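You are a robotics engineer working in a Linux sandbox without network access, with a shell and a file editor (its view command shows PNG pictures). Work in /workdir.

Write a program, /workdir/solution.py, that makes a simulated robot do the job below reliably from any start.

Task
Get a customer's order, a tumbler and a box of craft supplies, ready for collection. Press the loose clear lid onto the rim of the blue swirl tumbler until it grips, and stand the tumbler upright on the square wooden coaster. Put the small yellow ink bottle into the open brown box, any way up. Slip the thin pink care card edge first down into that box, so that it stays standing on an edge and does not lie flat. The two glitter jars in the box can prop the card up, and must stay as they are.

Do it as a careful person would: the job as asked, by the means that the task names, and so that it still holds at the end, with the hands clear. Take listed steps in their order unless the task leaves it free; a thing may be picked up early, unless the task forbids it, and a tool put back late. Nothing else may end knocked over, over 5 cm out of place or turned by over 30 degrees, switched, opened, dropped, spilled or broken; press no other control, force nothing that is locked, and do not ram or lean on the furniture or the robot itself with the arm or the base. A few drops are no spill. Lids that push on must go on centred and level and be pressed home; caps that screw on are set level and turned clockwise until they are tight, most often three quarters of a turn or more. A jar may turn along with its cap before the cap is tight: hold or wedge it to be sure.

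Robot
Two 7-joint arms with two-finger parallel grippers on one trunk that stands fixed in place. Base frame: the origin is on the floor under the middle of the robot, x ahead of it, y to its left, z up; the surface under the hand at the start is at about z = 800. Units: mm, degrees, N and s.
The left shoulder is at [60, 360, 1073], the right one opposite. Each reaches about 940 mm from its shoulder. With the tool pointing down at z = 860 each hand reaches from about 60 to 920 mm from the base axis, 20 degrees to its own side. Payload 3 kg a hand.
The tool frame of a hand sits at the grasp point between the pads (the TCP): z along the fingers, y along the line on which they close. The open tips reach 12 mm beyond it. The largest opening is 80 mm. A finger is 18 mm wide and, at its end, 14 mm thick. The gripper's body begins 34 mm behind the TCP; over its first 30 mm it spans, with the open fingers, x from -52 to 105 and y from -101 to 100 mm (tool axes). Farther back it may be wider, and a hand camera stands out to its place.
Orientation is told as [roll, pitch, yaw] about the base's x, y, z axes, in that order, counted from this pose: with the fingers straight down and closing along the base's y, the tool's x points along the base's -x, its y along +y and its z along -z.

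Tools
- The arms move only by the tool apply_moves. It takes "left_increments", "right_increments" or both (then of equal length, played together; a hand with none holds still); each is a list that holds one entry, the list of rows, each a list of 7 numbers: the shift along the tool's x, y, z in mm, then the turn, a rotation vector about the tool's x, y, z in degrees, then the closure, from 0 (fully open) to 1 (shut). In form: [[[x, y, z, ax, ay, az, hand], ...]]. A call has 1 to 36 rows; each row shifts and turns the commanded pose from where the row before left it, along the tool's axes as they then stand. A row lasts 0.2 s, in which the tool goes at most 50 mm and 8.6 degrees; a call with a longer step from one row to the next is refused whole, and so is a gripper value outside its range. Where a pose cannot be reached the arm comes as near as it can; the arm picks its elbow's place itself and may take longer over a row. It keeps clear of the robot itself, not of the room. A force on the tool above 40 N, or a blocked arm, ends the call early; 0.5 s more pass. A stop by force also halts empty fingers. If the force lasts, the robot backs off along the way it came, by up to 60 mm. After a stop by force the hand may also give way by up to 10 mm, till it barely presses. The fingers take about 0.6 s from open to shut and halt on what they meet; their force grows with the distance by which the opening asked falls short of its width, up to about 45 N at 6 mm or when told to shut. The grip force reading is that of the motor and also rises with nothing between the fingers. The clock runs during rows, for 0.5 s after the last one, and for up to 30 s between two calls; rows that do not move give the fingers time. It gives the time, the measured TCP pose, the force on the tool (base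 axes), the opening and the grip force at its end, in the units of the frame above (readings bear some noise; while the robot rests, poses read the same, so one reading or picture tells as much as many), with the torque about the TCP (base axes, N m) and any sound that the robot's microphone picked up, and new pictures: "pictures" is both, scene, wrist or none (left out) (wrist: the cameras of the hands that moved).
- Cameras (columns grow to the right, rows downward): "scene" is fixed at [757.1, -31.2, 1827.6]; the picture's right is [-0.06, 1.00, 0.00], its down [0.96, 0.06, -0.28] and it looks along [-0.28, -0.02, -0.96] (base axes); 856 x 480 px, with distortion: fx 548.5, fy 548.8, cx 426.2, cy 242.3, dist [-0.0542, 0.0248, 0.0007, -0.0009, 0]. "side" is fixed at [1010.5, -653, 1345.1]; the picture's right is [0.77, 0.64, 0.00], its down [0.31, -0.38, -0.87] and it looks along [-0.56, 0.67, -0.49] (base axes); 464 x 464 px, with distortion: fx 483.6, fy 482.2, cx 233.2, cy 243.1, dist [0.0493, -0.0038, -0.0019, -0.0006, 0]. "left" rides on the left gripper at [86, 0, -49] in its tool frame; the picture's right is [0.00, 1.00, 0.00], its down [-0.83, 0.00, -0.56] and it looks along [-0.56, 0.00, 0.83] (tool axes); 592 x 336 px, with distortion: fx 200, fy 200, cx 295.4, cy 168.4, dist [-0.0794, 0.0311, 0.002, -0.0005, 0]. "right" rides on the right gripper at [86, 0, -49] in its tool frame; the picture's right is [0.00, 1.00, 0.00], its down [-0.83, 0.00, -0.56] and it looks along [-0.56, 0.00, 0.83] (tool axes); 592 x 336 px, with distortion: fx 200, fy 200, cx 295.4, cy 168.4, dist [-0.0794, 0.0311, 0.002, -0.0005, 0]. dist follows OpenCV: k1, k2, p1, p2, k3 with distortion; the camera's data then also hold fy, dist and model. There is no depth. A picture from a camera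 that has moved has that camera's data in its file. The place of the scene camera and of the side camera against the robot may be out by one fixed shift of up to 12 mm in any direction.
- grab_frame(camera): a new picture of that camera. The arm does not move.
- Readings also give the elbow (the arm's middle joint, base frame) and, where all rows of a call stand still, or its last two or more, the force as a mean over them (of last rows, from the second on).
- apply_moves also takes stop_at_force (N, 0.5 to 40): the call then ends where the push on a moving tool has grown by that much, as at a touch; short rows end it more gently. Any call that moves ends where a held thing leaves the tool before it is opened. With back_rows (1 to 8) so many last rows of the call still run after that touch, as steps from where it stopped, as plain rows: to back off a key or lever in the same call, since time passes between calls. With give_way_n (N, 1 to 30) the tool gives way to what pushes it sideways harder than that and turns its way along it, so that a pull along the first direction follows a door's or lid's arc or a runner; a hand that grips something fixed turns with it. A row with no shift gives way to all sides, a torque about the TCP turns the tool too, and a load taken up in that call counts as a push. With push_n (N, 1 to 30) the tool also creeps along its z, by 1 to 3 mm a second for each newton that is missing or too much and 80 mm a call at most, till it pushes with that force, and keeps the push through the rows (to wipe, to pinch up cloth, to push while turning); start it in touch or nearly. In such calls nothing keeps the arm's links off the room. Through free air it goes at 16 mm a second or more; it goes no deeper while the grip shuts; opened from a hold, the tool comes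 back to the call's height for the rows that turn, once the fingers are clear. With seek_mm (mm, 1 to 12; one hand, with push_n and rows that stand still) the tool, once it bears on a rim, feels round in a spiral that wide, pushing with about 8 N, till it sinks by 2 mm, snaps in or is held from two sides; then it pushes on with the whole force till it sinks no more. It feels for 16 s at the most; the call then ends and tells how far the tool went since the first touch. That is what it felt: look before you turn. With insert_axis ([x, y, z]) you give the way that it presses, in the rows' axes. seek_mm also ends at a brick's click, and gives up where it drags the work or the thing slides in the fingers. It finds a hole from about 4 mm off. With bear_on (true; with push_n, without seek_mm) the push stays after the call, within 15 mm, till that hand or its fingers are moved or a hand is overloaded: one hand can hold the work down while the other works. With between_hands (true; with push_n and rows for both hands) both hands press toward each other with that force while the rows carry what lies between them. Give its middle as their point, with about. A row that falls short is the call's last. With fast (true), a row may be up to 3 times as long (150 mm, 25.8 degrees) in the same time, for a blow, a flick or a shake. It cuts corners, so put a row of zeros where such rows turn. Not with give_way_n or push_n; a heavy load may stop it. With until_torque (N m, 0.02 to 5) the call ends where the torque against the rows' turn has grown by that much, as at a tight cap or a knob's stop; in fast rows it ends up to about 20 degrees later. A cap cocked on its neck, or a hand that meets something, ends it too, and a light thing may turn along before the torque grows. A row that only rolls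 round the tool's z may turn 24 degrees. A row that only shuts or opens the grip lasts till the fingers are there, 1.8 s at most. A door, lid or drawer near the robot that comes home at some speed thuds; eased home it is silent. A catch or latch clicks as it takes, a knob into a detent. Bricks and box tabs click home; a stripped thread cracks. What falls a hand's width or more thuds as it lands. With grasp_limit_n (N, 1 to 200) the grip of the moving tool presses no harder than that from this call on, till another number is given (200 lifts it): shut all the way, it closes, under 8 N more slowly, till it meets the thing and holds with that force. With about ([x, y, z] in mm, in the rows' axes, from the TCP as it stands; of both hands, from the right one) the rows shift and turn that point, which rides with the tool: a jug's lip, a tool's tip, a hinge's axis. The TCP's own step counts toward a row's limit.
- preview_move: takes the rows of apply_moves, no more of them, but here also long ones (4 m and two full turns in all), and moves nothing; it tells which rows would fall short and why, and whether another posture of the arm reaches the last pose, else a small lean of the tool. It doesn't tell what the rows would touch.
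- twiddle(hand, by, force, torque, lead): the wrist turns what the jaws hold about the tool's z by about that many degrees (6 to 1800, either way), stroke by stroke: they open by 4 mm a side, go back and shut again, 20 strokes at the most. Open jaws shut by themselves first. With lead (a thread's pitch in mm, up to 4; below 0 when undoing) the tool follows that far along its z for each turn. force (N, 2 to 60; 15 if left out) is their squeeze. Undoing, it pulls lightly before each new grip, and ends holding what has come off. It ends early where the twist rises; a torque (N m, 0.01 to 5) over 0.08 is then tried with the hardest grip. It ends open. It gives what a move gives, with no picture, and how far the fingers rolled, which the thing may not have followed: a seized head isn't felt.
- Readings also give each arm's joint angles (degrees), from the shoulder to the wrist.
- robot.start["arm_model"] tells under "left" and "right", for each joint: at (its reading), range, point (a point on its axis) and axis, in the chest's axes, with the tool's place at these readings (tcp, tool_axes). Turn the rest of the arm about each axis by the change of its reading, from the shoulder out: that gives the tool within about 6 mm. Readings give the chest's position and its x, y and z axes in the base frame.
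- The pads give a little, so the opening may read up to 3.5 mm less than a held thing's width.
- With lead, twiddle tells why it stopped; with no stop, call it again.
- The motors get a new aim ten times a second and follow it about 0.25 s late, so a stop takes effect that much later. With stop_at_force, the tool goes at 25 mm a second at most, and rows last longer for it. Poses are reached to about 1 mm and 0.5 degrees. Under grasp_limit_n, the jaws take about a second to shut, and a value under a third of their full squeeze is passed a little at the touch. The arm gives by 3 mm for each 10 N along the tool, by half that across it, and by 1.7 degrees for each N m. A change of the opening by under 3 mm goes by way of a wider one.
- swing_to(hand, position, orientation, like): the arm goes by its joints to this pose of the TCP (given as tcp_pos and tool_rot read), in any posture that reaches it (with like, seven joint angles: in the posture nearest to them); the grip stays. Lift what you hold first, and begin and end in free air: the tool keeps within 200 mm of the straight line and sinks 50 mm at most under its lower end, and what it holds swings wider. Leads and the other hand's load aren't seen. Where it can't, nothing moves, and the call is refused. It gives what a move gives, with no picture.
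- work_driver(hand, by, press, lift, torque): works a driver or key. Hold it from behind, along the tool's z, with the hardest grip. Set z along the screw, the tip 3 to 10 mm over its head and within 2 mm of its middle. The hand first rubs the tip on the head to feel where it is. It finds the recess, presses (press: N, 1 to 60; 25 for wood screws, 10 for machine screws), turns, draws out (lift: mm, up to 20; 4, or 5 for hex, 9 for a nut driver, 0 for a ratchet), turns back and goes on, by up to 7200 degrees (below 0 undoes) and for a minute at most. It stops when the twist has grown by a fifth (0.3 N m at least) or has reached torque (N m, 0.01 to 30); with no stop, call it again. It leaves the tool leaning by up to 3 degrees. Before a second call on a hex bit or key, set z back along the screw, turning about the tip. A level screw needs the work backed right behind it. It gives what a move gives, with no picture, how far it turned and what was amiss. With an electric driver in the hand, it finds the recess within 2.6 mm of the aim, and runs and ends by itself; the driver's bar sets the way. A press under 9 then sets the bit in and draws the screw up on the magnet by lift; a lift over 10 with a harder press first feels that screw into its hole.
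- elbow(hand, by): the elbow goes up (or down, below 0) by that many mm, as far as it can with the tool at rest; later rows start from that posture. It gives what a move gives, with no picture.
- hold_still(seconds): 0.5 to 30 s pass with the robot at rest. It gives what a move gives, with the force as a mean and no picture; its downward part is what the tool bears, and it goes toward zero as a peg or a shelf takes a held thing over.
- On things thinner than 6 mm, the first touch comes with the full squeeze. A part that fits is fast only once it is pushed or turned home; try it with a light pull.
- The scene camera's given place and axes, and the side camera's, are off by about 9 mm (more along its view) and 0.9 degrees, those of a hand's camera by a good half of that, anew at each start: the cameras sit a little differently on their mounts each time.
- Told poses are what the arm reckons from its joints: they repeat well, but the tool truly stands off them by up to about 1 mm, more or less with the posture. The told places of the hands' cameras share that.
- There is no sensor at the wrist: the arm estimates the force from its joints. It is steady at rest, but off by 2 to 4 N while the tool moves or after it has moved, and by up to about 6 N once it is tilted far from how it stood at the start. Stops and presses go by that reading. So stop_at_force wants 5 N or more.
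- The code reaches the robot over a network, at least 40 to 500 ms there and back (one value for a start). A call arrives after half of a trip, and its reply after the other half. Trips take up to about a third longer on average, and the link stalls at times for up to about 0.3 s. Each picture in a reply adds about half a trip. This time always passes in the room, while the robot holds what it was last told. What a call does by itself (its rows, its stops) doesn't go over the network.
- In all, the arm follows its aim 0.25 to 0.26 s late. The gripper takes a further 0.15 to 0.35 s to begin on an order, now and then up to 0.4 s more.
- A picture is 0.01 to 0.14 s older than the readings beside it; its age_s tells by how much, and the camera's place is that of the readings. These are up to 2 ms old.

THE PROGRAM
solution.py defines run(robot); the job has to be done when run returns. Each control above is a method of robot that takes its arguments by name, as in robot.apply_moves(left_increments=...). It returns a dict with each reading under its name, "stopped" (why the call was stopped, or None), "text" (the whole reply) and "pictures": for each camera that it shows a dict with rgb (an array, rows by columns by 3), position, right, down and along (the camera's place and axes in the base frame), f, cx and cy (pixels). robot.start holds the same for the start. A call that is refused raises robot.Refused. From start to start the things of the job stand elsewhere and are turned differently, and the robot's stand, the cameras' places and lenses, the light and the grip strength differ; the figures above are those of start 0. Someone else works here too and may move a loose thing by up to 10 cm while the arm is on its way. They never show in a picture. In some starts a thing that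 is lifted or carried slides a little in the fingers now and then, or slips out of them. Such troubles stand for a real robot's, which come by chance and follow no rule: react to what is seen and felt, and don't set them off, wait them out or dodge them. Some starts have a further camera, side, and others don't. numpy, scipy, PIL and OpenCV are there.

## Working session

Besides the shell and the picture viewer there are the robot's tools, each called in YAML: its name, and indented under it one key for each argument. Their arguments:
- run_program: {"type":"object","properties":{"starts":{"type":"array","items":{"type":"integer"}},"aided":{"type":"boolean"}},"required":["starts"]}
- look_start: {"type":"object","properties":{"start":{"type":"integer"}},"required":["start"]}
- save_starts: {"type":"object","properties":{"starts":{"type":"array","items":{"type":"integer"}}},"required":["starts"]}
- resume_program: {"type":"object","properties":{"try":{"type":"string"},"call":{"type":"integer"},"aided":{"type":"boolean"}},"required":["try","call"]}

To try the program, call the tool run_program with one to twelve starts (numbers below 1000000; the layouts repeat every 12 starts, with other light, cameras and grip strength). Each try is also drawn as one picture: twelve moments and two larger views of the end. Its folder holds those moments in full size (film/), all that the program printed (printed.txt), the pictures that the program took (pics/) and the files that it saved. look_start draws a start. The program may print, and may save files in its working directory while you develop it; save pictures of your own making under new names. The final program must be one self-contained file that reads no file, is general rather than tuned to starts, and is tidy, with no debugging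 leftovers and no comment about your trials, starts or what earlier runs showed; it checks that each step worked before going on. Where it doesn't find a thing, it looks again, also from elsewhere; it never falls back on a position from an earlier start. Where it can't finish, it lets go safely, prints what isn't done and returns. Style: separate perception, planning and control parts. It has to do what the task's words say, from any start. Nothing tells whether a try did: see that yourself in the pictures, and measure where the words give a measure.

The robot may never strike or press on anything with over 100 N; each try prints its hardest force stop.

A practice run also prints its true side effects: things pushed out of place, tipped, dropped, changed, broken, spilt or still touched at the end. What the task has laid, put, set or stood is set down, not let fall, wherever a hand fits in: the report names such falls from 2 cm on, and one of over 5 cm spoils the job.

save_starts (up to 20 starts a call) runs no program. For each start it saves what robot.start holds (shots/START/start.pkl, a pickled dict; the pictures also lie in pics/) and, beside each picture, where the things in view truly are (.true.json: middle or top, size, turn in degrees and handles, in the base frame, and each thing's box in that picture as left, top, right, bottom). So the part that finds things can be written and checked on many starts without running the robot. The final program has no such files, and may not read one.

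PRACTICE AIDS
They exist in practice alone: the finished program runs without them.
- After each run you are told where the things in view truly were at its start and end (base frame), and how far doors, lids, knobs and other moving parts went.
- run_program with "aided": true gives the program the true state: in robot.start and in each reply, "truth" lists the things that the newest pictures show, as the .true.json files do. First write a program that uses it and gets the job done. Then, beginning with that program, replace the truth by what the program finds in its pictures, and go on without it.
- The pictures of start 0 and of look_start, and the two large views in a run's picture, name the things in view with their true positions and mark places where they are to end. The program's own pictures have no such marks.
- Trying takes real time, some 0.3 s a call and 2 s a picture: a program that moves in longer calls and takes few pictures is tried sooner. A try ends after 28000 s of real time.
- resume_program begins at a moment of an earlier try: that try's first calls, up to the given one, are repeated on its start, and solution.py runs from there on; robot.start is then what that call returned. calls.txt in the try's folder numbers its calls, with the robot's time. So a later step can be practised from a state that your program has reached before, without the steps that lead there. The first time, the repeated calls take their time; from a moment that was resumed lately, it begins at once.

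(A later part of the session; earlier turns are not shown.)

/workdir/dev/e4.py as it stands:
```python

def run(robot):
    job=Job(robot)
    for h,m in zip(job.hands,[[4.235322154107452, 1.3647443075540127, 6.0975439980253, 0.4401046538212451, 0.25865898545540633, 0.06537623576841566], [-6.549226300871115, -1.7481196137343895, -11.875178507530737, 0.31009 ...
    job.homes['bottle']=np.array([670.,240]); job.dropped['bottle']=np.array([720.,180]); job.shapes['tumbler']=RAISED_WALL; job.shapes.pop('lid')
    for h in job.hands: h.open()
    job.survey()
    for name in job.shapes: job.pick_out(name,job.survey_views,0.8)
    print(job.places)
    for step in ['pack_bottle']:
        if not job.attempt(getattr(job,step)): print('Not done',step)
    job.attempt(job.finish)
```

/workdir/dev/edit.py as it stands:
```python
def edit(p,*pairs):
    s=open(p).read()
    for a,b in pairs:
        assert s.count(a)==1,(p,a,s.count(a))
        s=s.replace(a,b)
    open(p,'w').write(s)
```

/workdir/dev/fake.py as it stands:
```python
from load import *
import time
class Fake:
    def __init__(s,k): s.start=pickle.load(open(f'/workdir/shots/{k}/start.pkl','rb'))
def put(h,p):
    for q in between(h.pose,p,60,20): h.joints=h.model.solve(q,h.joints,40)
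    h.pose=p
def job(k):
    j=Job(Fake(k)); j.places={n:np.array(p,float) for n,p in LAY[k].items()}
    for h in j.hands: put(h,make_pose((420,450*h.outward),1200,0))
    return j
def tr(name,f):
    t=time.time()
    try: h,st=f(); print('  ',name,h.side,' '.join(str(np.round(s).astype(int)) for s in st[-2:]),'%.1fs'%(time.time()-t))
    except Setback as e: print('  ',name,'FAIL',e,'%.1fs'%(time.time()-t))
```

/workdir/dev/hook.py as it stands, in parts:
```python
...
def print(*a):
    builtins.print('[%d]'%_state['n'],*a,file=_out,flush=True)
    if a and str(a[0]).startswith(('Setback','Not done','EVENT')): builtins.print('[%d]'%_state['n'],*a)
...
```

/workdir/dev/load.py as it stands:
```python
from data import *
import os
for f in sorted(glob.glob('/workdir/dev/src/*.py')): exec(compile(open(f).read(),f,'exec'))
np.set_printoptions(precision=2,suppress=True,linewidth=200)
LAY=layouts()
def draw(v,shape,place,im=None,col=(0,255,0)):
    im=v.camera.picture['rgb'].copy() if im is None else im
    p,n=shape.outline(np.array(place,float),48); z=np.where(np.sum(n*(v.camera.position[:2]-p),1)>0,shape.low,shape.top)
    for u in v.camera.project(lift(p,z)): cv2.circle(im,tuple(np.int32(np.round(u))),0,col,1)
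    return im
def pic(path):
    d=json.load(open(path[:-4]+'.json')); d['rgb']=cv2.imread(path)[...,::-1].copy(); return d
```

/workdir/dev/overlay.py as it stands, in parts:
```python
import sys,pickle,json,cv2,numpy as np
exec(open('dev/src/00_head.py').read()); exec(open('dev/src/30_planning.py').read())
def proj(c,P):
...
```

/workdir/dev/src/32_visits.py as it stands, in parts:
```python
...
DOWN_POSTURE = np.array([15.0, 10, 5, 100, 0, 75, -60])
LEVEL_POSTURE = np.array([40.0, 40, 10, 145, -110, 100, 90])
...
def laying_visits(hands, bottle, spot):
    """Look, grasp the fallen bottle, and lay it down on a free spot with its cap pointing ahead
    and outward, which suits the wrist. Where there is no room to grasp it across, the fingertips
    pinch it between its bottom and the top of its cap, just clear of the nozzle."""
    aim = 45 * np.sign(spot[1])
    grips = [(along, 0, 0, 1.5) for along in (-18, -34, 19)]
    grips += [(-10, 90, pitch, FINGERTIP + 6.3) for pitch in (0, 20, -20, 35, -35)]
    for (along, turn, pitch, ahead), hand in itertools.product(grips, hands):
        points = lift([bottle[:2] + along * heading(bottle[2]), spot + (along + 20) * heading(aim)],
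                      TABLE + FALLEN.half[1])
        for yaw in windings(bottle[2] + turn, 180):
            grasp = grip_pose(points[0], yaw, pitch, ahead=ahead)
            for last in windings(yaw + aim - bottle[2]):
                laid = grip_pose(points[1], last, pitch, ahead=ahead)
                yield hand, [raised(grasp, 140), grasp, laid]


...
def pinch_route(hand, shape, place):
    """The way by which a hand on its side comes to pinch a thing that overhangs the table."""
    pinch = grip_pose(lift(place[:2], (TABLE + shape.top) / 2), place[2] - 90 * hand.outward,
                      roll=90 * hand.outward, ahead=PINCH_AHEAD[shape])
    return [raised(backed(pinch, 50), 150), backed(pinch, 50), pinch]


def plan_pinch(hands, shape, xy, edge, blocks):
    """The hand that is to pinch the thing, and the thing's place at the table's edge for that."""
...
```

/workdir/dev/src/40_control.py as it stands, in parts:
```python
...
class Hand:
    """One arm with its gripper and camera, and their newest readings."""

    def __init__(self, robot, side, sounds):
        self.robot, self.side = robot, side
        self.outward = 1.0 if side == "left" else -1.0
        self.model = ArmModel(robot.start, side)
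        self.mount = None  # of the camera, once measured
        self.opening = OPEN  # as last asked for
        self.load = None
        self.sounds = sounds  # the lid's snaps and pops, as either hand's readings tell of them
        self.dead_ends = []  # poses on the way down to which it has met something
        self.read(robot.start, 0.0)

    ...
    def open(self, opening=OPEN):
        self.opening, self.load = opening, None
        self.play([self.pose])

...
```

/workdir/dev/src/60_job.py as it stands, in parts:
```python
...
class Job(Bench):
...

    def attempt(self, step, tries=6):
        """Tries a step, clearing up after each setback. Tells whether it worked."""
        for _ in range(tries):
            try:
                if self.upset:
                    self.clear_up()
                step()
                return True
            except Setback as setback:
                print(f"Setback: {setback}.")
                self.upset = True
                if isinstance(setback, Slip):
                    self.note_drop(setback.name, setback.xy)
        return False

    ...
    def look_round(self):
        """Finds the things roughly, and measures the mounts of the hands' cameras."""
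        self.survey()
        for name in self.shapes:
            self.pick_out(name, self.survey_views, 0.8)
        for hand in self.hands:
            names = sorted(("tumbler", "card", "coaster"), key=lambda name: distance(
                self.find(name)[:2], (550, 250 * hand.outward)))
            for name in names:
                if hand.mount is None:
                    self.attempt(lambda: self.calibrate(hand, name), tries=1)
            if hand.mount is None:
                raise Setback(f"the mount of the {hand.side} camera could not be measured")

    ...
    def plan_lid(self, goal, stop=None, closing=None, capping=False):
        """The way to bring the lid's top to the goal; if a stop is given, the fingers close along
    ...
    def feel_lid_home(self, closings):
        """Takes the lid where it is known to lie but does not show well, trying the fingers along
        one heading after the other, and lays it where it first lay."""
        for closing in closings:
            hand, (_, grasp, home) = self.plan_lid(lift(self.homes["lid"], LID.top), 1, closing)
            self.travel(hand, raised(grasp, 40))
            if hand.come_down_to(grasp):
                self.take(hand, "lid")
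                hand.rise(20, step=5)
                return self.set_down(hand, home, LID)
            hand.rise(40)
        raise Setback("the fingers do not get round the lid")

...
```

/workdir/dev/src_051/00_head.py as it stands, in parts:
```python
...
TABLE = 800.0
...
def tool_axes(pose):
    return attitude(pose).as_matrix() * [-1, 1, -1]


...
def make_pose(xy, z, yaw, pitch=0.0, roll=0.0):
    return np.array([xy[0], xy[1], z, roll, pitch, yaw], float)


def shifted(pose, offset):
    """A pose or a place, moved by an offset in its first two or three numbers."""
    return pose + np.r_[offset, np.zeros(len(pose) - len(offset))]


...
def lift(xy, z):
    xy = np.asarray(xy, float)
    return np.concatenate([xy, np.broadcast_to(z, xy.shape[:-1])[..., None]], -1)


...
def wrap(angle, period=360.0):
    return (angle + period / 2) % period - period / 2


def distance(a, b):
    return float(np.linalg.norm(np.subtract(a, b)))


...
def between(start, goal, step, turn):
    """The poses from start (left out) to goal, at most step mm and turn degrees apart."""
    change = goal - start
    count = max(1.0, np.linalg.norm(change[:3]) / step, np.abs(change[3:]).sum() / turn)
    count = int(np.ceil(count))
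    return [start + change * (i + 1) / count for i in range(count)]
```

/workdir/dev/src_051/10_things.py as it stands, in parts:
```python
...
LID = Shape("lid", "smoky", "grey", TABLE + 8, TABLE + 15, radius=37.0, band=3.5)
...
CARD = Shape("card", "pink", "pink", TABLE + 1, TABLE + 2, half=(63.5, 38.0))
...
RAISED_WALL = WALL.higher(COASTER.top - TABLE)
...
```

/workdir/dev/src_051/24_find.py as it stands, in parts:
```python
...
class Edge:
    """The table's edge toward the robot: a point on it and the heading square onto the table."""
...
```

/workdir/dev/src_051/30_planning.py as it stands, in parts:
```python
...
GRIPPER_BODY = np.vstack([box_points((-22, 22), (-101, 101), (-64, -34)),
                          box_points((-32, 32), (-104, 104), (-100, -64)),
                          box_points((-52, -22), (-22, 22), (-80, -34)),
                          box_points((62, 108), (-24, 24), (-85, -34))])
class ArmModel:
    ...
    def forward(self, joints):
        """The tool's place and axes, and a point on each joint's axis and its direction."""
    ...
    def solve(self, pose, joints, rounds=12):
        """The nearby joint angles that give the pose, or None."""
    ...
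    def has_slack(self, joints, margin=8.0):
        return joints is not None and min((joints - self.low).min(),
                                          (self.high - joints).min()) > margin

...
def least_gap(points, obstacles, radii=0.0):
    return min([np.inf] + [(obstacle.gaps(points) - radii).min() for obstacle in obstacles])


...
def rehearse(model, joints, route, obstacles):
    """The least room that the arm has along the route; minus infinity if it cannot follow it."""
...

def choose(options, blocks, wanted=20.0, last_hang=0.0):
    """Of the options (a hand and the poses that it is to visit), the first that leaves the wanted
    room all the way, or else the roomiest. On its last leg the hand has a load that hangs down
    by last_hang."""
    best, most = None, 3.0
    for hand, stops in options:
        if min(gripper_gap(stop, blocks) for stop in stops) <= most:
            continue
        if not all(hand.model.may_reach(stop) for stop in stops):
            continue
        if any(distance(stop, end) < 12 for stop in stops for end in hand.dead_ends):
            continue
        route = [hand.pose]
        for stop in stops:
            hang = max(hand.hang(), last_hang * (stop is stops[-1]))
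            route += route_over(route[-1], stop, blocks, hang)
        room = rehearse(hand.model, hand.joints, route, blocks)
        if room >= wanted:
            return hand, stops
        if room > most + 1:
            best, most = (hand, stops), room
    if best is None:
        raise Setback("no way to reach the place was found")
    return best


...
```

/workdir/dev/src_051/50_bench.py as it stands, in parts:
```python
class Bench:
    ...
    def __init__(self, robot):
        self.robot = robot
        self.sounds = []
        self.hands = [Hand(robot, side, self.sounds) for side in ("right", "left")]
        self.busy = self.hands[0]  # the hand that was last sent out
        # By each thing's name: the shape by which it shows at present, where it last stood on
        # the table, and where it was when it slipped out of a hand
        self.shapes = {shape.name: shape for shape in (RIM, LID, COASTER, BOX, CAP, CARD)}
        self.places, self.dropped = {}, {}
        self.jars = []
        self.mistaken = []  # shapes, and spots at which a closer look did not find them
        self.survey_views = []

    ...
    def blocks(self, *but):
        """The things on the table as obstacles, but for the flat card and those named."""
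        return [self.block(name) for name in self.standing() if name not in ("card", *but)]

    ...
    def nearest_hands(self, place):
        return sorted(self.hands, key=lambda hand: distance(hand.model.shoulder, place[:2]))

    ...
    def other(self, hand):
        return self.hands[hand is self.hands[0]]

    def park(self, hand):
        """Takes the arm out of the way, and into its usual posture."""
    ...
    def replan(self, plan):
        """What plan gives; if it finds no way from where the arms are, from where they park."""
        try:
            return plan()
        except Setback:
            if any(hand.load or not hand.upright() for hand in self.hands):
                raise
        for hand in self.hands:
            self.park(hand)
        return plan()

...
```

```bash
cd /workdir && cat runs/052_start2010/printed.txt | cut -c1-150; awk -F'[][]' '$2>=138 && $2<=215' runs/052_start2010/trace.txt | cut -c1-175; cat dev/mk_resume.py
```

```text
[144] EVENT thud, thud stopped in row 9 (left hand): the held thing left the tool; the commanded pose is now the measured one
[144] Setback: the bottle has slipped out of the hand.
[200] Setback: the left hand did not get hold of the bottle.
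[220] Setback: the hand met something on its way down to the bottle.
[235] Setback: no way to reach the place was found.
[249] Setback: no way to reach the place was found.
[263] Setback: no way to reach the place was found.
[263] Not done: putting the ink bottle into the box.
[362] EVENT thud stopped (left hand): the held thing left the tool; the commanded pose is now the measured one
[362] Setback: the card has slipped out of the hand.
[143]       true bottle [619. 240. 863.   0.   1.]  in left [ 0.1  0.8 20.9] w 21.4
[144]       true bottle [719. 151. 814.  84.  91.] 
[144]        apply_moves stopped: stopped in row 9 (left hand): the held thing left the tool; the commanded pose is now the measured one heard: thud, thud
[144] EVENT thud, thud stopped in row 9 (left hand): the held thing left the tool; the commanded pose is now the measured one
[144] Setback: the bottle has slipped out of the hand.
[149]    at right [ 701.1   -0.5 1046.8   -0.2   -0.     0.1] [ 17.  38.  18.  68. -12.  75.  35.]
[151]    see box brown 888.0 (array([701.4,   0. ,  90.3]), 'q 0.96', 'err', array([1.4, 0. ]))
[154]    at left [ 758.7   58.6 1048.7   -0.1    0.     0.3] [ 10.  47.  25.  55. -18.  82.  30.]
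[159]    at right [ 761.6  -60.3 1050.6    0.3   -0.1    0.4] [ 15.  46.  15.  54. -10.  81.  27.]
[168]    pick bottle 3 False true [719. 151. 814.  84.  91.]
[169]    at left [ 698.4  163.1 1100.4   -0.1    0.2    0.3] [ -4.  23.  26.  86. -10.  74.  23.]
[171]    pick bottle 4 False true [719. 151. 814.  84.  91.]
[172]    at left [ 696.7   41.6 1100.2    0.2   -0.2   -0.1] [  7.  33.  29.  71. -16.  80.  34.]
[174]    pick bottle 5 False true [719. 151. 814.  84.  91.]
[175]    at left [ 430.3  150.6 1099.7   -0.3   -0.1   -0. ] [ -2. -26.  28. 138.  13.  66.  18.]
[177]    pick bottle 6 ('cap', 813.0, array([719.2, 152.2, -16.4])) true [719. 151. 814.  84.  91.]
[178]    at left [719.2 153.5 973.5   0.2  -0.2  -0.1] [ -2.  32.  24.  90. -15.  61.  26.]
[180]    see bottle cap 813.0 None
[181]    at left [ 719.1  152.5 1073.1    0.     0.1   45.2] [ 4. 27. 18. 82. -8. 72. 67.]
[183]    see bottle cap 813.0 (array([719.4, 152.6, -18. ]), 'q 1.00', 'err', array([0.4, 1.6]))
[184]    at left [ 713.1  165.5  969.4   -0.2  -34.9 -108.1] [-35.  49.  57.  90.  -5.  62. -93.]
[186]    see bottle cap 813.0 (array([718.6, 150.2, -13. ]), 'q 0.81', 'err', array([-0.4, -0.8]))
[197]       true bottle [719. 150. 814.  92.  94.]  in left [-0.1 10.1 18.4] w 80.0
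[198]       true bottle [718. 150. 814.  82.  91.]  in left [ 0.6  9.6 19.6] w 80.0
[199]       true bottle [ 737.  127.  814. -112.   91.]  in left [-12.8  35.4  28.4] w 0.0
[199]       true box [698. -17. 844. -93.   0.] 
[200] Setback: the left hand did not get hold of the bottle.
[206]    at right [ 703.4   -0.1 1047.7    0.2    0.1   -0. ] [ 16.  39.  20.  68. -12.  76.  35.]
[208]    see box brown 888.0 (array([698.8, -16.9,  87.7]), 'q 0.98', 'err', array([0.8, 0.1]))
[211]    at left [718.9 150.8 973.4  -0.   -0.1  -0.1] [11. 30.  8. 90. -5. 60. 20.]
[213]    see bottle cap 813.0 (array([739.8, 128.1, -20.7]), 'q 0.87', 'err', array([2.8, 1.1]))
[214]    at left [ 734.7  141.2  969.1    0.   -35.2 -110.8] [ -20.   46.   42.   81.    6.   66. -100.]
"""usage: mk_resume.py RUN 'steps' 'extra python' -> e4.py"""
from load import *
import sys
V=pickle.load(open(f'/workdir/runs/{sys.argv[1]}/views.pkl','rb'))
import re
ats=[(int(a),b) for a,b in re.findall(r'\[(\d+)\]    at (\w+)',open(f'/workdir/runs/{sys.argv[1]}/trace.txt').read())]
md={}
for v in V:
    p=v['pic']; A=np.array([p['right'],p['down'],p['along']]).T
    m=np.r_[A.T@(v['position']-p['position']),Rotation.from_matrix(A.T@v['axes']).as_rotvec(degrees=True)]
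    if np.abs(m[:3]).max()>0.05 and not v.get('search'): md.setdefault([b for a,b in ats if a<=v['n']][-1],m)
ms=[md['right'],md['left']]
print(ms)
open('e4.py','w').write(f'''
def run(robot):
    job=Job(robot)
    for h,m in zip(job.hands,{[m.tolist() for m in ms[:2]]}): h.mount=np.array(m)
    {sys.argv[3]}
    for h in job.hands: h.open()
    job.survey()
    for name in job.shapes: job.pick_out(name,job.survey_views,0.8)
    print(job.places)
    for step in {sys.argv[2].split()}:
        if not job.attempt(getattr(job,step)): print('Not done',step)
    job.attempt(job.finish)
''')
```

```bash
cd /workdir/dev && cat e4.py; cat > ed1.py <<'EOF'
from edit import edit
edit('src/32_visits.py',('FINGERTIP + 6.3','FINGERTIP + 3.5'),("just clear of the nozzle","one of them resting on the nozzle"))
EOF
python ed1.py; python mk_resume.py 052_start2010 'pack_bottle' "job.homes['bottle']=np.array([620.,240]); job.dropped['bottle']=np.array([700.,150]); job.shapes['tumbler']=RAISED_WALL; del job.shapes['lid']" && cd .. && dev/exp.sh dev/e4.py
```

```text
def run(robot):
    job=Job(robot)
    for h,m in zip(job.hands,[[4.235322154107452, 1.3647443075540127, 6.0975439980253, 0.4401046538212451, 0.25865898545540633, 0.06537623576841566], [-6.549226300871115, -1.7481196137343895, -11.875178507530737, 0.31009940555725496, 0.6519017456365426, 0.32551562849398574]]): h.mount=np.array(m)
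    job.homes['bottle']=np.array([670.,240]); job.dropped['bottle']=np.array([720.,180]); job.shapes['tumbler']=RAISED_WALL; job.shapes.pop('lid')
    for h in job.hands: h.open()
    job.survey()
    for name in job.shapes: job.pick_out(name,job.survey_views,0.8)
    print(job.places)
    for step in ['pack_bottle']:
        if not job.attempt(getattr(job,step)): print('Not done',step)
    job.attempt(job.finish)
[array([ 0.13,  1.85,  6.41,  0.45, -0.19, -0.15]), array([ 2.39,  2.75,  6.44, -0.12,  0.18,  0.14])]
```

resume_program:
  try: "052_start2010"
  call: 146
  aided: true

```text
start 2010: the program ran to its end; ended at 602 s after 236 calls; force stops 0; side effects: ink yellow/cap was dropped, not set down; picture: runs/065_start2010/film.png
truly, at the start (base frame, mm): blue swirl tumbler middle [499.0, -282.0, 908.0], turned -44.0 degrees; wooden coaster middle [650.0, -321.0, 806.0], turned -19.0 degrees; yellow ink bottle middle [620.0, 240.0, 843.0], turned 0.0 degrees; packing box middle [700.0, 0.0, 844.0], turned -90.0 degrees; care card middle [508.0, 241.0, 801.0], turned 143.0 degrees; gift carton top [700.0, 0.0, 804.0], turned -90.0 degrees; lid middle [700.0, 45.0, 887.0], turned -90.0 degrees; ink bottle cap middle [620.0, 240.0, 873.0], turned 0.0 degrees; lid middle [700.0, -45.0, 887.0], turned -90.0 degrees; glitter jar middle [700.0, 45.0, 847.0], turned -90.0 degrees; glitter jar middle [700.0, -45.0, 847.0], turned -90.0 degrees; tumbler lid middle [540.0, -100.0, 807.0], turned -90.0 degrees; turner arm middle [900.0, 95.0, 896.0], turned 90.0 degrees; turner switch middle [900.0, 304.0, 941.0], turned to -12.0 degrees (shut -12.0, open 12.0); drive socket middle [900.0, 253.0, 896.0], turned to 0.0 degrees (shut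 0.0, open 360.0); black tumbler middle [900.0, -16.0, 895.0], turned 90.0 degrees
truly, at the end (base frame, mm): blue swirl tumbler middle [651.0, -321.0, 920.0], turned -45.0 degrees; wooden coaster middle [650.0, -321.0, 806.0], turned -19.0 degrees; yellow ink bottle middle [778.0, 206.0, 814.0], turned -106.0 degrees; packing box middle [700.0, 0.0, 844.0], turned -90.0 degrees; care card middle [508.0, 241.0, 801.0], turned 143.0 degrees; gift carton top [700.0, 0.0, 804.0], turned -90.0 degrees; tumbler lid middle [651.0, -320.0, 1030.0], turned -90.0 degrees
truly, parts that move: turner switch turns from -12 (shut) to 12 (open) degrees: -12 at the start, -12 to -12 on the way, -12 at the end; drive socket turns from 0 (shut) to 360 (open) degrees: 0 at the start, 0 to 0 on the way, -0 at the end
[47] Setback: the bottle does not show where it stood.
[120] EVENT thud stopped in row 9 (left hand): the held thing left the tool; the commanded pose is now the measured one
[120] Setback: the bottle has slipped out of the hand.
[158] Setback: the hand met something on its way down to the bottle.
[185] Setback: the hand met something on its way down to the bottle.
[210] Setback: the hand met something on its way down to the bottle.
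[231] Setback: the hand met something on its way down to the bottle.
[231] Not done pack_bottle
```

```bash
cd /workdir && awk -F'[][]' '$2>=38 && $2<=190' runs/065_start2010/trace.txt | grep -v "  at right\|see box" | cut -c1-165
```

```text
[38]    pick bottle 6 ('cap', 813.0, array([719.2, 152.3, -15.5])) true [719. 151. 814.  84.  91.]
[39]    at left [719.3 153.1 972.8   0.1   0.1   0.2] [ -2.  32.  23.  90. -14.  61.  26.]
[41]    see bottle cap 813.0 None
[42]    at left [ 719.5  151.9 1072.7   -0.1   -0.1   44.9] [ 4. 27. 17. 82. -8. 72. 67.]
[44]    see bottle cap 813.0 (array([719.2, 152.2, -18.5]), 'q 1.00', 'err', array([0.2, 1.2]))
[45]    at left [ 711.8  163.4  967.5   -0.2  -34.9 -108.5] [-34.  48.  56.  90.  -4.  62. -94.]
[47]    see bottle cap 813.0 None
[47] Setback: the bottle does not show where it stood.
[50]    at left [ 701.     0.1 1048.7   -0.2    0.     0.4] [ 13.  39.  24.  68. -15.  76.  37.]
[53]    at left [719.2 152.2 972.9  -0.2   0.   -0.1] [ -2.  32.  24.  90. -14.  60.  26.]
[55]    see bottle cap 813.0 None
[56]    at left [ 719.5  152.1 1073.4   -0.2    0.    44.9] [ 4. 27. 17. 82. -8. 72. 67.]
[58]    see bottle cap 813.0 (array([719.5, 152.6, -18. ]), 'q 1.00', 'err', array([0.5, 1.6]))
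[59]    at left [ 712.6  164.7  967.2   -0.3  -35.  -108. ] [-34.  48.  55.  90.  -3.  62. -94.]
[61]    see bottle cap 813.0 (array([720.1, 150.3, -12.2]), 'q 0.74', 'err', array([ 1.1, -0.7]))
[68]       true bottle [719. 153. 814. 127.  98.]  in left [ 2.6  7.7 15.4] w 80.0
[70]       true bottle [718. 151. 814. 150.  97.]  in left [ 1.4  8.  16.1] w 69.8
[72]       true bottle [718. 151. 832. 150.  97.]  in left [ 1.4  7.9 16.4] w 69.8
[73]       true bottle [ 634.  253.  840. -148.   97.]  in left [-0.   9.5 16.6] w 69.8
[73]    at left [620.6 253.  853.6  -0.1 -34.8 -45.1] [-44.  35.  53. 138.  19.  -7. -67.]
[74]       true bottle [ 634.  254.  814. -150.   97.]  in left [ 0.   9.4 16.5] w 69.8
[74]        apply_moves stopped: stopped in row 11 (left hand): the force on the tool changed by as much as was asked; the commanded pose now lies on the row's line,
[75]       true bottle [635. 250. 814. 140.  91.]  in left [-2.9  7.3 18.5] w 80.0
[77]    at left [646.2 272.1 960.    0.   -0.2  50.8] [-26.  18.  37. 116. -14.  50.  69.]
[79]    see bottle cap 813.0 (array([635.8, 254.3,  42.8]), 'q 1.00', 'err', array([0.8, 4.3]))
[80]    at left [651.5 267.1 959.8  -0.1   0.4  42.7] [-29.  20.  40. 114. -16.  51.  62.]
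[82]    see bottle cap 813.0 (array([635.2, 253.8,  42.4]), 'q 1.00', 'err', array([0.2, 3.8]))
[92]       true bottle [633. 252. 814. 137.  91.]  in left [18.2 -0.1 20.8] w 21.1
[94]       true bottle [632. 251. 834. 137.  91.]  in left [19.1 -0.2 21.4] w 21.1
[95]       true bottle [651. 269. 866. -12.   6.]  in left [18.4  0.5 22.5] w 21.1
[95]    at left [648.2 270.1 894.9   0.  -45.1 -30.1] [-26.  29.  24. 136. -40. -24.   3.]
[96]       true bottle [650. 270. 844. -12.   6.]  in left [18.8  0.5 21.7] w 21.1
[96]        apply_moves stopped: stopped in row 10 (left hand): the force on the tool changed by as much as was asked; the commanded pose now lies on the row's line,
[97]       true bottle [646. 272. 843. -12.   0.]  in left [22.6  0.3 19.1] w 55.0
[99]    at left [ 649.9  269.1 1030.4    0.1    0.1    0.1] [-57.  32.  75. 109. -34.  66.  31.]
[101]    see bottle dark 870.0 (array([644.8, 272.4,   0. ]), 'q 1.00', 'err', array([-1.2,  0.4]))
[102]    at left [644.8 272.5 964.5   0.1   0.  -90.1] [-60.  51.  81. 112. -55.  69. -47.]
[104]    see bottle dark 870.0 (array([645.4, 272.7,  -0. ]), 'q 1.00', 'err', array([-0.6,  0.7]))
[119]       true bottle [646. 272. 863. -12.   1.]  in left [-0.7  0.8 21. ] w 21.1
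[120]       true bottle [ 778.  206.  814. -106.   91.] 
[120]        apply_moves stopped: stopped in row 9 (left hand): the held thing left the tool; the commanded pose is now the measured one heard: thud
[120] EVENT thud stopped in row 9 (left hand): the held thing left the tool; the commanded pose is now the measured one
[120] Setback: the bottle has slipped out of the hand.
[123]    at left [ 698.1    0.4 1047.9    0.     0.1    0. ] [ -5.  50.  58.  68. -41.  83.  47.]
[126]    at left [ 758.8   60.  1048.7   -0.1   -0.2   -0.2] [ -3.  55.  54.  54. -41.  86.  38.]
[141]    pick bottle 3 ('cap', 813.0, array([783.7, 203. , -11.5])) true [ 778.  206.  814. -106.   91.]
[142]    at left [784.  202.8 973.3   0.    0.1   0. ] [ 9. 41.  4. 73. -3. 66. 14.]
[144]    see bottle cap 813.0 (array([796.5, 197.9, -17.3]), 'q 1.00', 'err', array([18.5, -8.1]))
[145]    at left [ 787.1  200.4  970.1    0.4    0.3 -107.2] [ -2.  43.  22.  72. -16.  67. -87.]
[147]    see bottle cap 813.0 (array([783.7, 205.1, -13.3]), 'q 1.00', 'err', array([ 5.7, -0.9]))
[148]    at left [ 773.4  207.7  970.1   -0.1   -0.1 -103.4] [ -3.  40.  21.  77. -15.  66. -84.]
[150]    see bottle cap 813.0 (array([780.6, 205.9, -12.7]), 'q 1.00', 'err', array([ 2.6, -0.1]))
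[158]        apply_moves stopped: stopped in row 6 (left hand): the force on the tool changed by as much as was asked; the commanded pose now lies on the row's line,
[158] Setback: the hand met something on its way down to the bottle.
[169]    at left [781.2 205.1 971.7   0.1   0.1   0.1] [ 9. 40.  4. 74. -3. 66. 14.]
[171]    see bottle cap 813.0 (array([789. , 202.4, -14.3]), 'q 1.00', 'err', array([11. , -3.6]))
[172]    at left [ 780.7  210.1  969.7    0.   -19.9 -104.5] [-13.  45.  30.  73.  -1.  68. -95.]
[174]    see bottle cap 813.0 (array([780.1, 207.4, -11.6]), 'q 0.63', 'err', array([2.1, 1.4]))
[175]    at left [ 771.4  214.7  968.8    0.   -20.  -101.4] [-15.  42.  30.  78.   0.  64. -93.]
[177]    see bottle cap 813.0 (array([780. , 208.1, -12.2]), 'q 0.70', 'err', array([2. , 2.1]))
[185]        apply_moves stopped: stopped in row 6 (left hand): the force on the tool changed by as much as was asked; the commanded pose now lies on the row's line,
[185] Setback: the hand met something on its way down to the bottle.
```

View /workdir/runs/065_start2010/film.png

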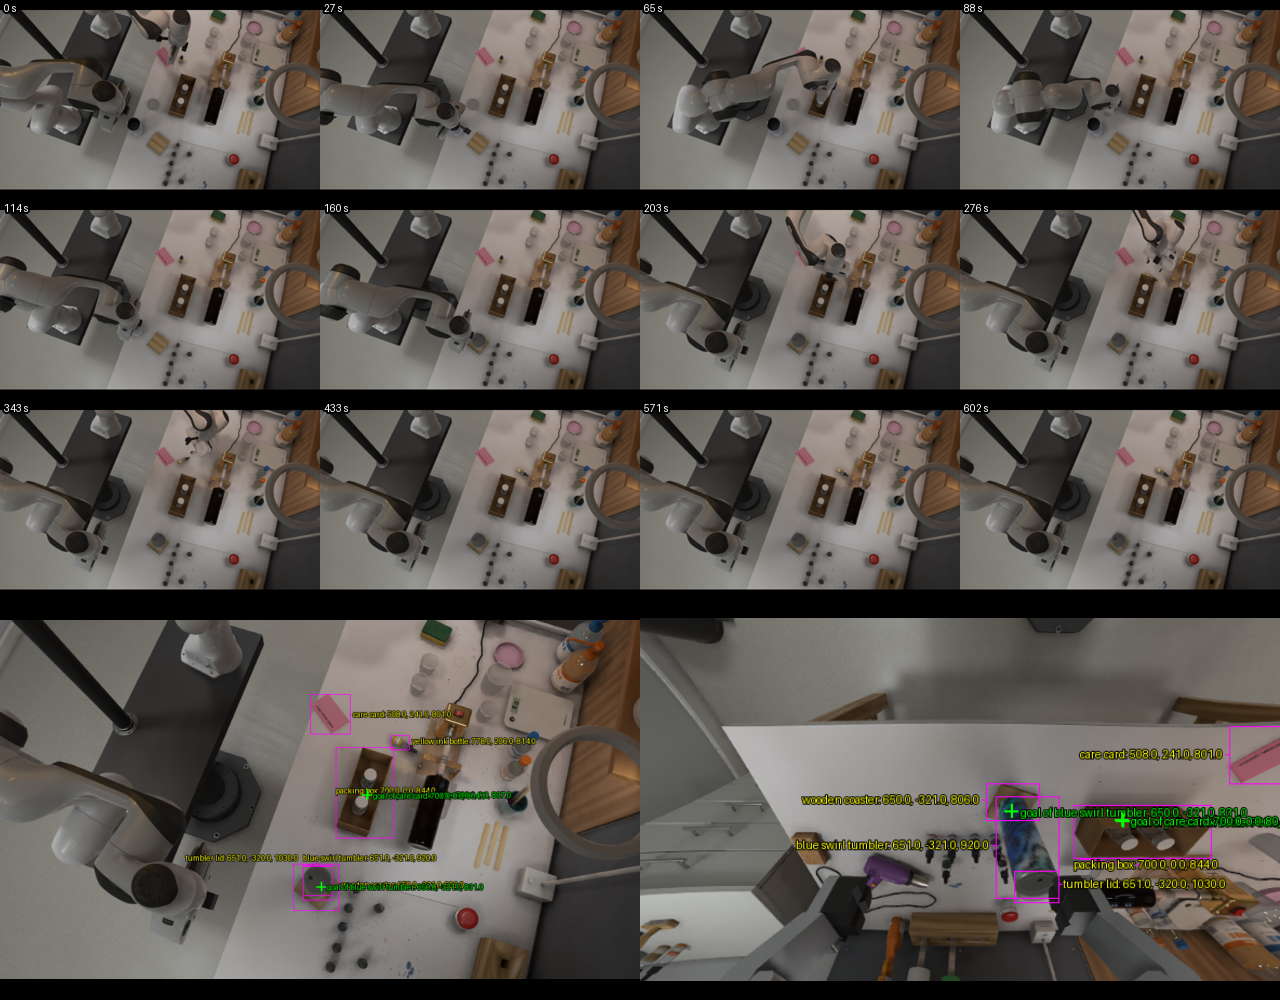

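```bash
cd /workdir && cat dev/t_botmap.py; python - <<'EOF'
import json,glob
seen={}
for f in glob.glob('/workdir/shots/10[01]0/**/*.true.json',recursive=True)+glob.glob('/workdir/shots/1008/**/*.true.json',recursive=True):
    d=json.load(open(f)); d=d if isinstance(d,list) else d.get('things',d)
    box=[t for t in d if t['name']=='packing box']
    if not box: continue
    b=box[0]['centre']
    for t in d:
        if 'centre' in t and 'size' in t:
            c=[round(t['centre'][0]-b[0]),round(t['centre'][1]-b[1]),round(t['centre'][2]-800)]
            if c[1]>-200 and c[0]<330: seen.setdefault((t['name'],c[0]//10,c[1]//10),(c,t['size'],t.get('yaw')))
for k,v in sorted(seen.items()): print(k[0],v)
EOF
```

```text
from fake import *
for k in (0,9):
  j=job(k); box=j.places['box']; home=j.places['bottle'][:2].copy(); j.shapes['bottle']=FALLEN
  j.shapes['tumbler']=RAISED_WALL; j.places['tumbler']=j.places['coaster'].copy(); j.places.pop('lid')
  print(k,box)
  for off in ((0,145),(10,165),(0,190),(16,228),(-70,80),(-95,60),(-130,40),(-60,170)):
    row=''
    for yaw in range(0,360,45):
      b=np.r_[box[:2]+off,yaw]; j.places['bottle']=b
      if least_gap(FALLEN.corners(b),[j.block('box')])<0: row+='    x    '; continue
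      try:
        h,st=choose(laying_visits(j.nearest_hands(home),b,home),j.blocks('bottle'),wanted=12)
        row+=' %s%3d/%3d'%(h.side[0],wrap(st[1][5]-yaw,180),st[1][4])
      except Setback: row+='  FAIL   '
    print(off,row,flush=True)
care card ([-210, 187, 1], [127.0, 76.0, 2.0], -97.0)
care card ([-140, 90, 1], [127.0, 76.0, 2.0], -66.0)
care card ([-130, -3, 1], [127.0, 76.0, 2.0], -179.0)
glitter jar ([0, -45, 47], [44.0, 44.0, 86.0], -90.0)
glitter jar ([0, 45, 47], [44.0, 44.0, 86.0], -90.0)
ink bottle cap ([-80, 240, 73], [22.0, 21.0, 34.0], 0.0)
lid ([0, -45, 87], [38.0, 38.0, 13.0], -90.0)
lid ([0, 45, 87], [38.0, 38.0, 13.0], -90.0)
packing box ([0, 0, 44], [250.0, 100.0, 88.0], -90.0)
tumbler lid ([-160, -100, 7], [75.0, 73.0, 15.0], -90.0)
yellow ink bottle ([-80, 240, 43], [29.0, 29.0, 86.0], 0.0)
```

```bash
cd /workdir && python - <<'EOF'
import json,glob
seen={}
for f in glob.glob('/workdir/shots/10[0-2]*/**/*.true.json',recursive=True):
    d=json.load(open(f)); d=d if isinstance(d,list) else d.get('things',d)
    box=[t for t in d if t['name']=='packing box']
    if not box: continue
    b=box[0]['centre']
    for t in d:
        if 'centre' in t and 'size' in t and t['name'] not in ('care card','blue swirl tumbler','wooden coaster'):
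            c=[round(t['centre'][0]-b[0]),round(t['centre'][1]-b[1]),round(t['centre'][2]-800)]
            if c[1]>-260 and c[0]<330: seen.setdefault((t['name'],round(c[0]/30),round(c[1]/30)),(c,t['size'],t.get('yaw')))
for k,v in sorted(seen.items()): print(k[0],v)
EOF
ls runs/065_start2010/pics | tail -12
```

```text
black tumbler ([200, -16, 95], [75.0, 75.0, 217.0], 90.0)
cup turner ([199, 183, 69], [337.0, 123.0, 139.0], -90.0)
glitter jar ([0, -45, 47], [44.0, 44.0, 86.0], -90.0)
glitter jar ([0, 45, 47], [44.0, 44.0, 86.0], -90.0)
ink bottle cap ([-80, 240, 73], [22.0, 21.0, 34.0], 0.0)
lid ([0, -45, 87], [38.0, 38.0, 13.0], -90.0)
lid ([0, 45, 87], [38.0, 38.0, 13.0], -90.0)
mixing cup ([65, 420, 33], [62.0, 60.0, 66.0], -94.0)
packing box ([0, 0, 44], [250.0, 100.0, 88.0], -90.0)
tumbler lid ([-160, -100, 7], [75.0, 73.0, 15.0], -90.0)
turner arm ([200, 95, 96], [65.0, 65.0, 334.0], 90.0)
yellow ink bottle ([-80, 240, 43], [29.0, 29.0, 86.0], 0.0)
391_left.json
391_left.png
395_left.json
395_left.png
408_right.json
408_right.png
414_left.json
414_left.png
417_left.json
417_left.png
420_left.json
420_left.png
```

```bash
cd /workdir/dev && cat > ed1.py <<'EOF'
from edit import edit
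edit('src/32_visits.py',
('''    grips = [(along, 0, 0, 1.5) for along in (-18, -34, 19)]
''','''    grips = [(along, 0, 0, 1.5) for along in (-18, -34, 19)]
    grips += [(-18, turn, 0, 1.5) for turn in (25, -25)]
'''))
edit('src/30_planning.py',
('''def choose(options''','''def alike(pose, other):
    """Whether the gripper takes up much the same room in the two poses."""
    return (distance(pose[:2], other[:2]) < 55 and abs(pose[2] - other[2]) < 12
            and abs(wrap(pose[5] - other[5], 180)) < 12)


def choose(options'''),
('if any(distance(stop, end) < 12 for stop in stops for end in hand.dead_ends):','if any(alike(stop, end) for stop in stops for end in hand.dead_ends):'))
edit('src/40_control.py',
('def __init__(self, robot, side, sounds):','def __init__(self, robot, side, sounds, dead_ends):'),
('''        self.sounds = sounds  # the lid's snaps and pops, as either hand's readings tell of them
        self.dead_ends = []  # poses on the way down to which it has met something
''','''        self.sounds, self.dead_ends = sounds, dead_ends  # shared with the other hand
'''))
edit('src/50_bench.py',
('''        self.sounds = []
        self.hands = [Hand(robot, side, self.sounds) for side in ("right", "left")]
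''','''        self.sounds = []  # the lid's snaps and pops
        self.dead_ends = []  # poses on the way down to which a hand has met something
        self.hands = [Hand(robot, side, self.sounds, self.dead_ends) for side in ("right", "left")]
'''),
('''        """What plan gives; if it finds no way from where the arms are, from where they park."""''',
'''        """What plan gives; if it finds no way, afresh from where the arms park."""'''),
('''                raise
        for hand in self.hands:
''','''                raise
        self.dead_ends.clear()
        for hand in self.hands:
'''))
edit('src/60_job.py',
('''            hand, (_, grasp, home) = self.plan_lid(lift(self.homes["lid"], LID.top), 1, closing)
''','''            hand, (_, grasp, home) = self.replan(lambda: self.plan_lid(goal, 1, closing))
'''),
('''        for closing in closings:
''','''        goal = lift(self.homes["lid"], LID.top)
        for closing in closings:
'''),
('def attempt(self, step, tries=6):','def attempt(self, step, tries=8):'))
EOF
python ed1.py; cat > t_swing.py <<'EOF'
from fake import *
def path(h,a,b):
    return np.array([h.model.forward(a+(b-a)*t)[0] for t in np.linspace(0,1,11)]), np.array([h.model.forward(a+(b-a)*t)[1] for t in np.linspace(0,1,11)])
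for k in range(12):
    j=job(k); j.places.pop('lid'); j.places['tumbler']=j.places['coaster']*[1,1,0]; j.shapes['tumbler']=RAISED_WALL; j.places.pop('bottle')
    ex=LAY[k]['box'][0]-250; edge=Edge(np.array([ex,0.0]),0.0); xy=j.places['card'][:2]
    h,place=plan_pinch(j.nearest_hands(xy),CARD,xy,edge,j.blocks())
    r=pinch_route(h,CARD,place); start=r[-1]; ahead=tool_axes(start)[:2,2]
    print(k,h.side,place.round(),'edge',ex)
    for far,up,far2 in ((100,200,130),(180,250,200),(220,250,220)):
        q=h.model.solve(r[0],LEVEL_POSTURE,40)
        route=r+[shifted(start,lift(40*ahead,50)),shifted(start,lift(40*ahead,130)),shifted(start,lift(100*ahead,200)),shifted(start,lift(far*ahead,up))]
        room=rehearse(h.model,q,route[3:],j.blocks()) if False else None
        ok=True
        for a,b in zip(route,route[1:]):
            for p in between(a,b,40,20):
                q=h.model.solve(p,q,30); ok&=h.model.has_slack(q,3)
        upright=make_pose(start[:2]+far2*ahead,TABLE+up+50,-90*h.outward)
        like=h.model.solve(upright,DOWN_POSTURE,40)
        P,A=path(h,q,like); C=P+50*A[:,:,2]
        gap=min(least_gap(GRIPPER_BODY@a.T+p,j.blocks()) for p,a in zip(P,A))
        print('    ',far,ok,'depth',(C[:,0]-ex).round().astype(int),'z',(C[[0,3,5,7,10],2]-800).round().astype(int),'y',C[[0,3,5,7,10],1].round().astype(int),'gap %d'%gap)
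EOF
python t_swing.py
```

```text
0 right [ 525. -123.  -20.] edge 500.0
     100 True depth [119 120 115 105  94  84  77  74  77  86 101] z [201 176 158 154 200] y [-157 -245 -254 -226 -151] gap 31
     180 True depth [195 200 199 193 185 176 167 161 159 161 166] z [251 244 227 218 250] y [-185 -273 -288 -263 -174] gap 30
     220 True depth [232 237 235 228 218 208 198 189 184 183 185] z [251 250 234 222 250] y [-198 -287 -302 -276 -181] gap 7
1 left [425. 197.  28.] edge 400.0
     100 True depth [114 107  94  80  66  55  49  50  59  74  96] z [201 169 151 149 200] y [244 325 327 296 235] gap 150
     180 True depth [184 181 173 161 149 139 132 130 133 143 158] z [251 233 215 210 250] y [282 365 372 343 268] gap 108
     220 True depth [220 215 205 192 179 167 158 154 155 162 175] z [251 238 220 213 250] y [301 385 392 362 277] gap 95
2 left [475. 187.  20.] edge 450.0
     100 True depth [119 118 110  98  85  73  66  64  69  82 101] z [201 178 159 154 200] y [221 314 321 290 215] gap 159
     180 True depth [195 198 194 186 176 165 156 151 151 156 166] z [251 246 228 218 250] y [249 343 357 330 239] gap 121
     220 True depth [232 235 230 221 209 196 186 179 176 178 185] z [251 251 234 221 250] y [262 357 372 344 245] gap 108
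3 left [475. 120.  20.] edge 450.0
     100 True depth [119 119 112 102  89  79  71  69  73  84 100] z [201 172 153 151 200] y [154 241 248 219 148] gap 155
     180 True depth [195 198 196 189 179 170 161 156 155 158 166] z [251 237 220 213 250] y [182 269 280 255 171] gap 111
     220 True depth [232 235 231 223 213 201 191 184 180 181 185] z [251 243 226 216 250] y [195 283 295 269 178] gap 98
4 left [475. 140.  20.] edge 450.0
     100 True depth [119 119 112 100  88  77  70  68  72  83 100] z [201 173 155 152 200] y [174 263 270 240 168] gap 144
     180 True depth [195 198 195 188 178 168 160 155 154 158 166] z [251 240 222 214 250] y [202 291 303 277 191] gap 95
     220 True depth [232 235 231 222 211 200 190 182 179 180 185] z [251 245 228 218 250] y [215 305 318 291 198] gap 69
5 left [475. 203.  28.] edge 450.0
     100 True depth [114 107  95  81  67  56  51  52  60  75  96] z [201 172 153 151 200] y [250 334 337 306 241] gap 151
     180 True depth [184 182 174 163 151 141 134 132 135 144 158] z [251 237 220 213 250] y [288 374 383 355 274] gap 111
     220 True depth [220 216 207 195 182 170 161 157 158 164 175] z [251 243 226 216 250] y [307 394 403 373 283] gap 98
6 left [475. 211.  28.] edge 450.0
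     100 True depth [114 107  95  81  67  56  50  51  59  75  96] z [201 173 154 151 200] y [258 343 345 314 249] gap 167
     180 True depth [184 182 174 163 151 141 134 131 134 143 158] z [251 238 221 213 250] y [296 383 392 364 282] gap 145
     220 True depth [220 216 207 195 182 170 161 156 157 164 175] z [251 244 227 217 250] y [315 403 412 382 292] gap 137
7 left [525. 242.  28.] edge 500.0
     100 True depth [114 108  96  82  68  57  52  52  60  75  96] z [201 179 161 155 200] y [289 378 383 352 280] gap 206
     180 True depth [184 183 176 166 154 143 136 133 136 144 158] z [251 249 232 220 250] y [327 419 432 403 313] gap 205
     220 True depth [220 218 210 198 185 173 163 158 159 165 176] z [251 255 238 224 250] y [346 438 450 421 322] gap 204
8 left [475. 231.  28.] edge 450.0
     100 True depth [114 107  94  79  65  54  49  50  58  74  96] z [201 175 156 152 200] y [278 364 367 336 269] gap 174
     180 True depth [184 182 174 162 150 139 132 130 133 143 158] z [251 241 224 215 250] y [316 405 415 386 302] gap 158
     220 True depth [220 216 207 194 180 168 159 155 156 163 176] z [251 247 230 219 250] y [335 425 434 404 311] gap 153
9 left [425. 180.  28.] edge 400.0
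     100 True depth [114 107  95  81  67  56  50  51  59  75  96] z [201 168 149 149 200] y [227 307 309 278 218] gap 150
     180 True depth [184 181 173 162 150 140 133 131 134 143 158] z [251 231 213 208 250] y [265 346 352 325 251] gap 102
     220 True depth [220 215 206 193 180 168 159 155 156 163 175] z [251 235 218 211 250] y [284 367 373 343 260] gap 87
10 left [475. 122.  20.] edge 450.0
     100 True depth [119 119 112 101  89  79  71  69  73  84 100] z [201 172 153 151 200] y [156 244 250 221 150] gap 143
     180 True depth [195 198 196 189 179 170 161 156 155 158 166] z [251 238 220 213 250] y [184 271 283 257 173] gap 95
     220 True depth [232 235 231 223 213 201 191 184 180 180 185] z [251 243 226 217 250] y [197 285 298 271 180] gap 69
11 left [475. 119.  20.] edge 450.0
     100 True depth [119 119 112 102  89  79  71  69  73  84 100] z [201 171 153 151 200] y [153 240 247 218 147] gap 143
     180 True depth [195 198 196 189 179 170 161 156 155 158 166] z [251 237 220 213 250] y [181 268 279 254 170] gap 95
     220 True depth [232 235 231 223 213 201 191 184 180 181 185] z [251 242 225 216 250] y [194 282 294 267 177] gap 69
```

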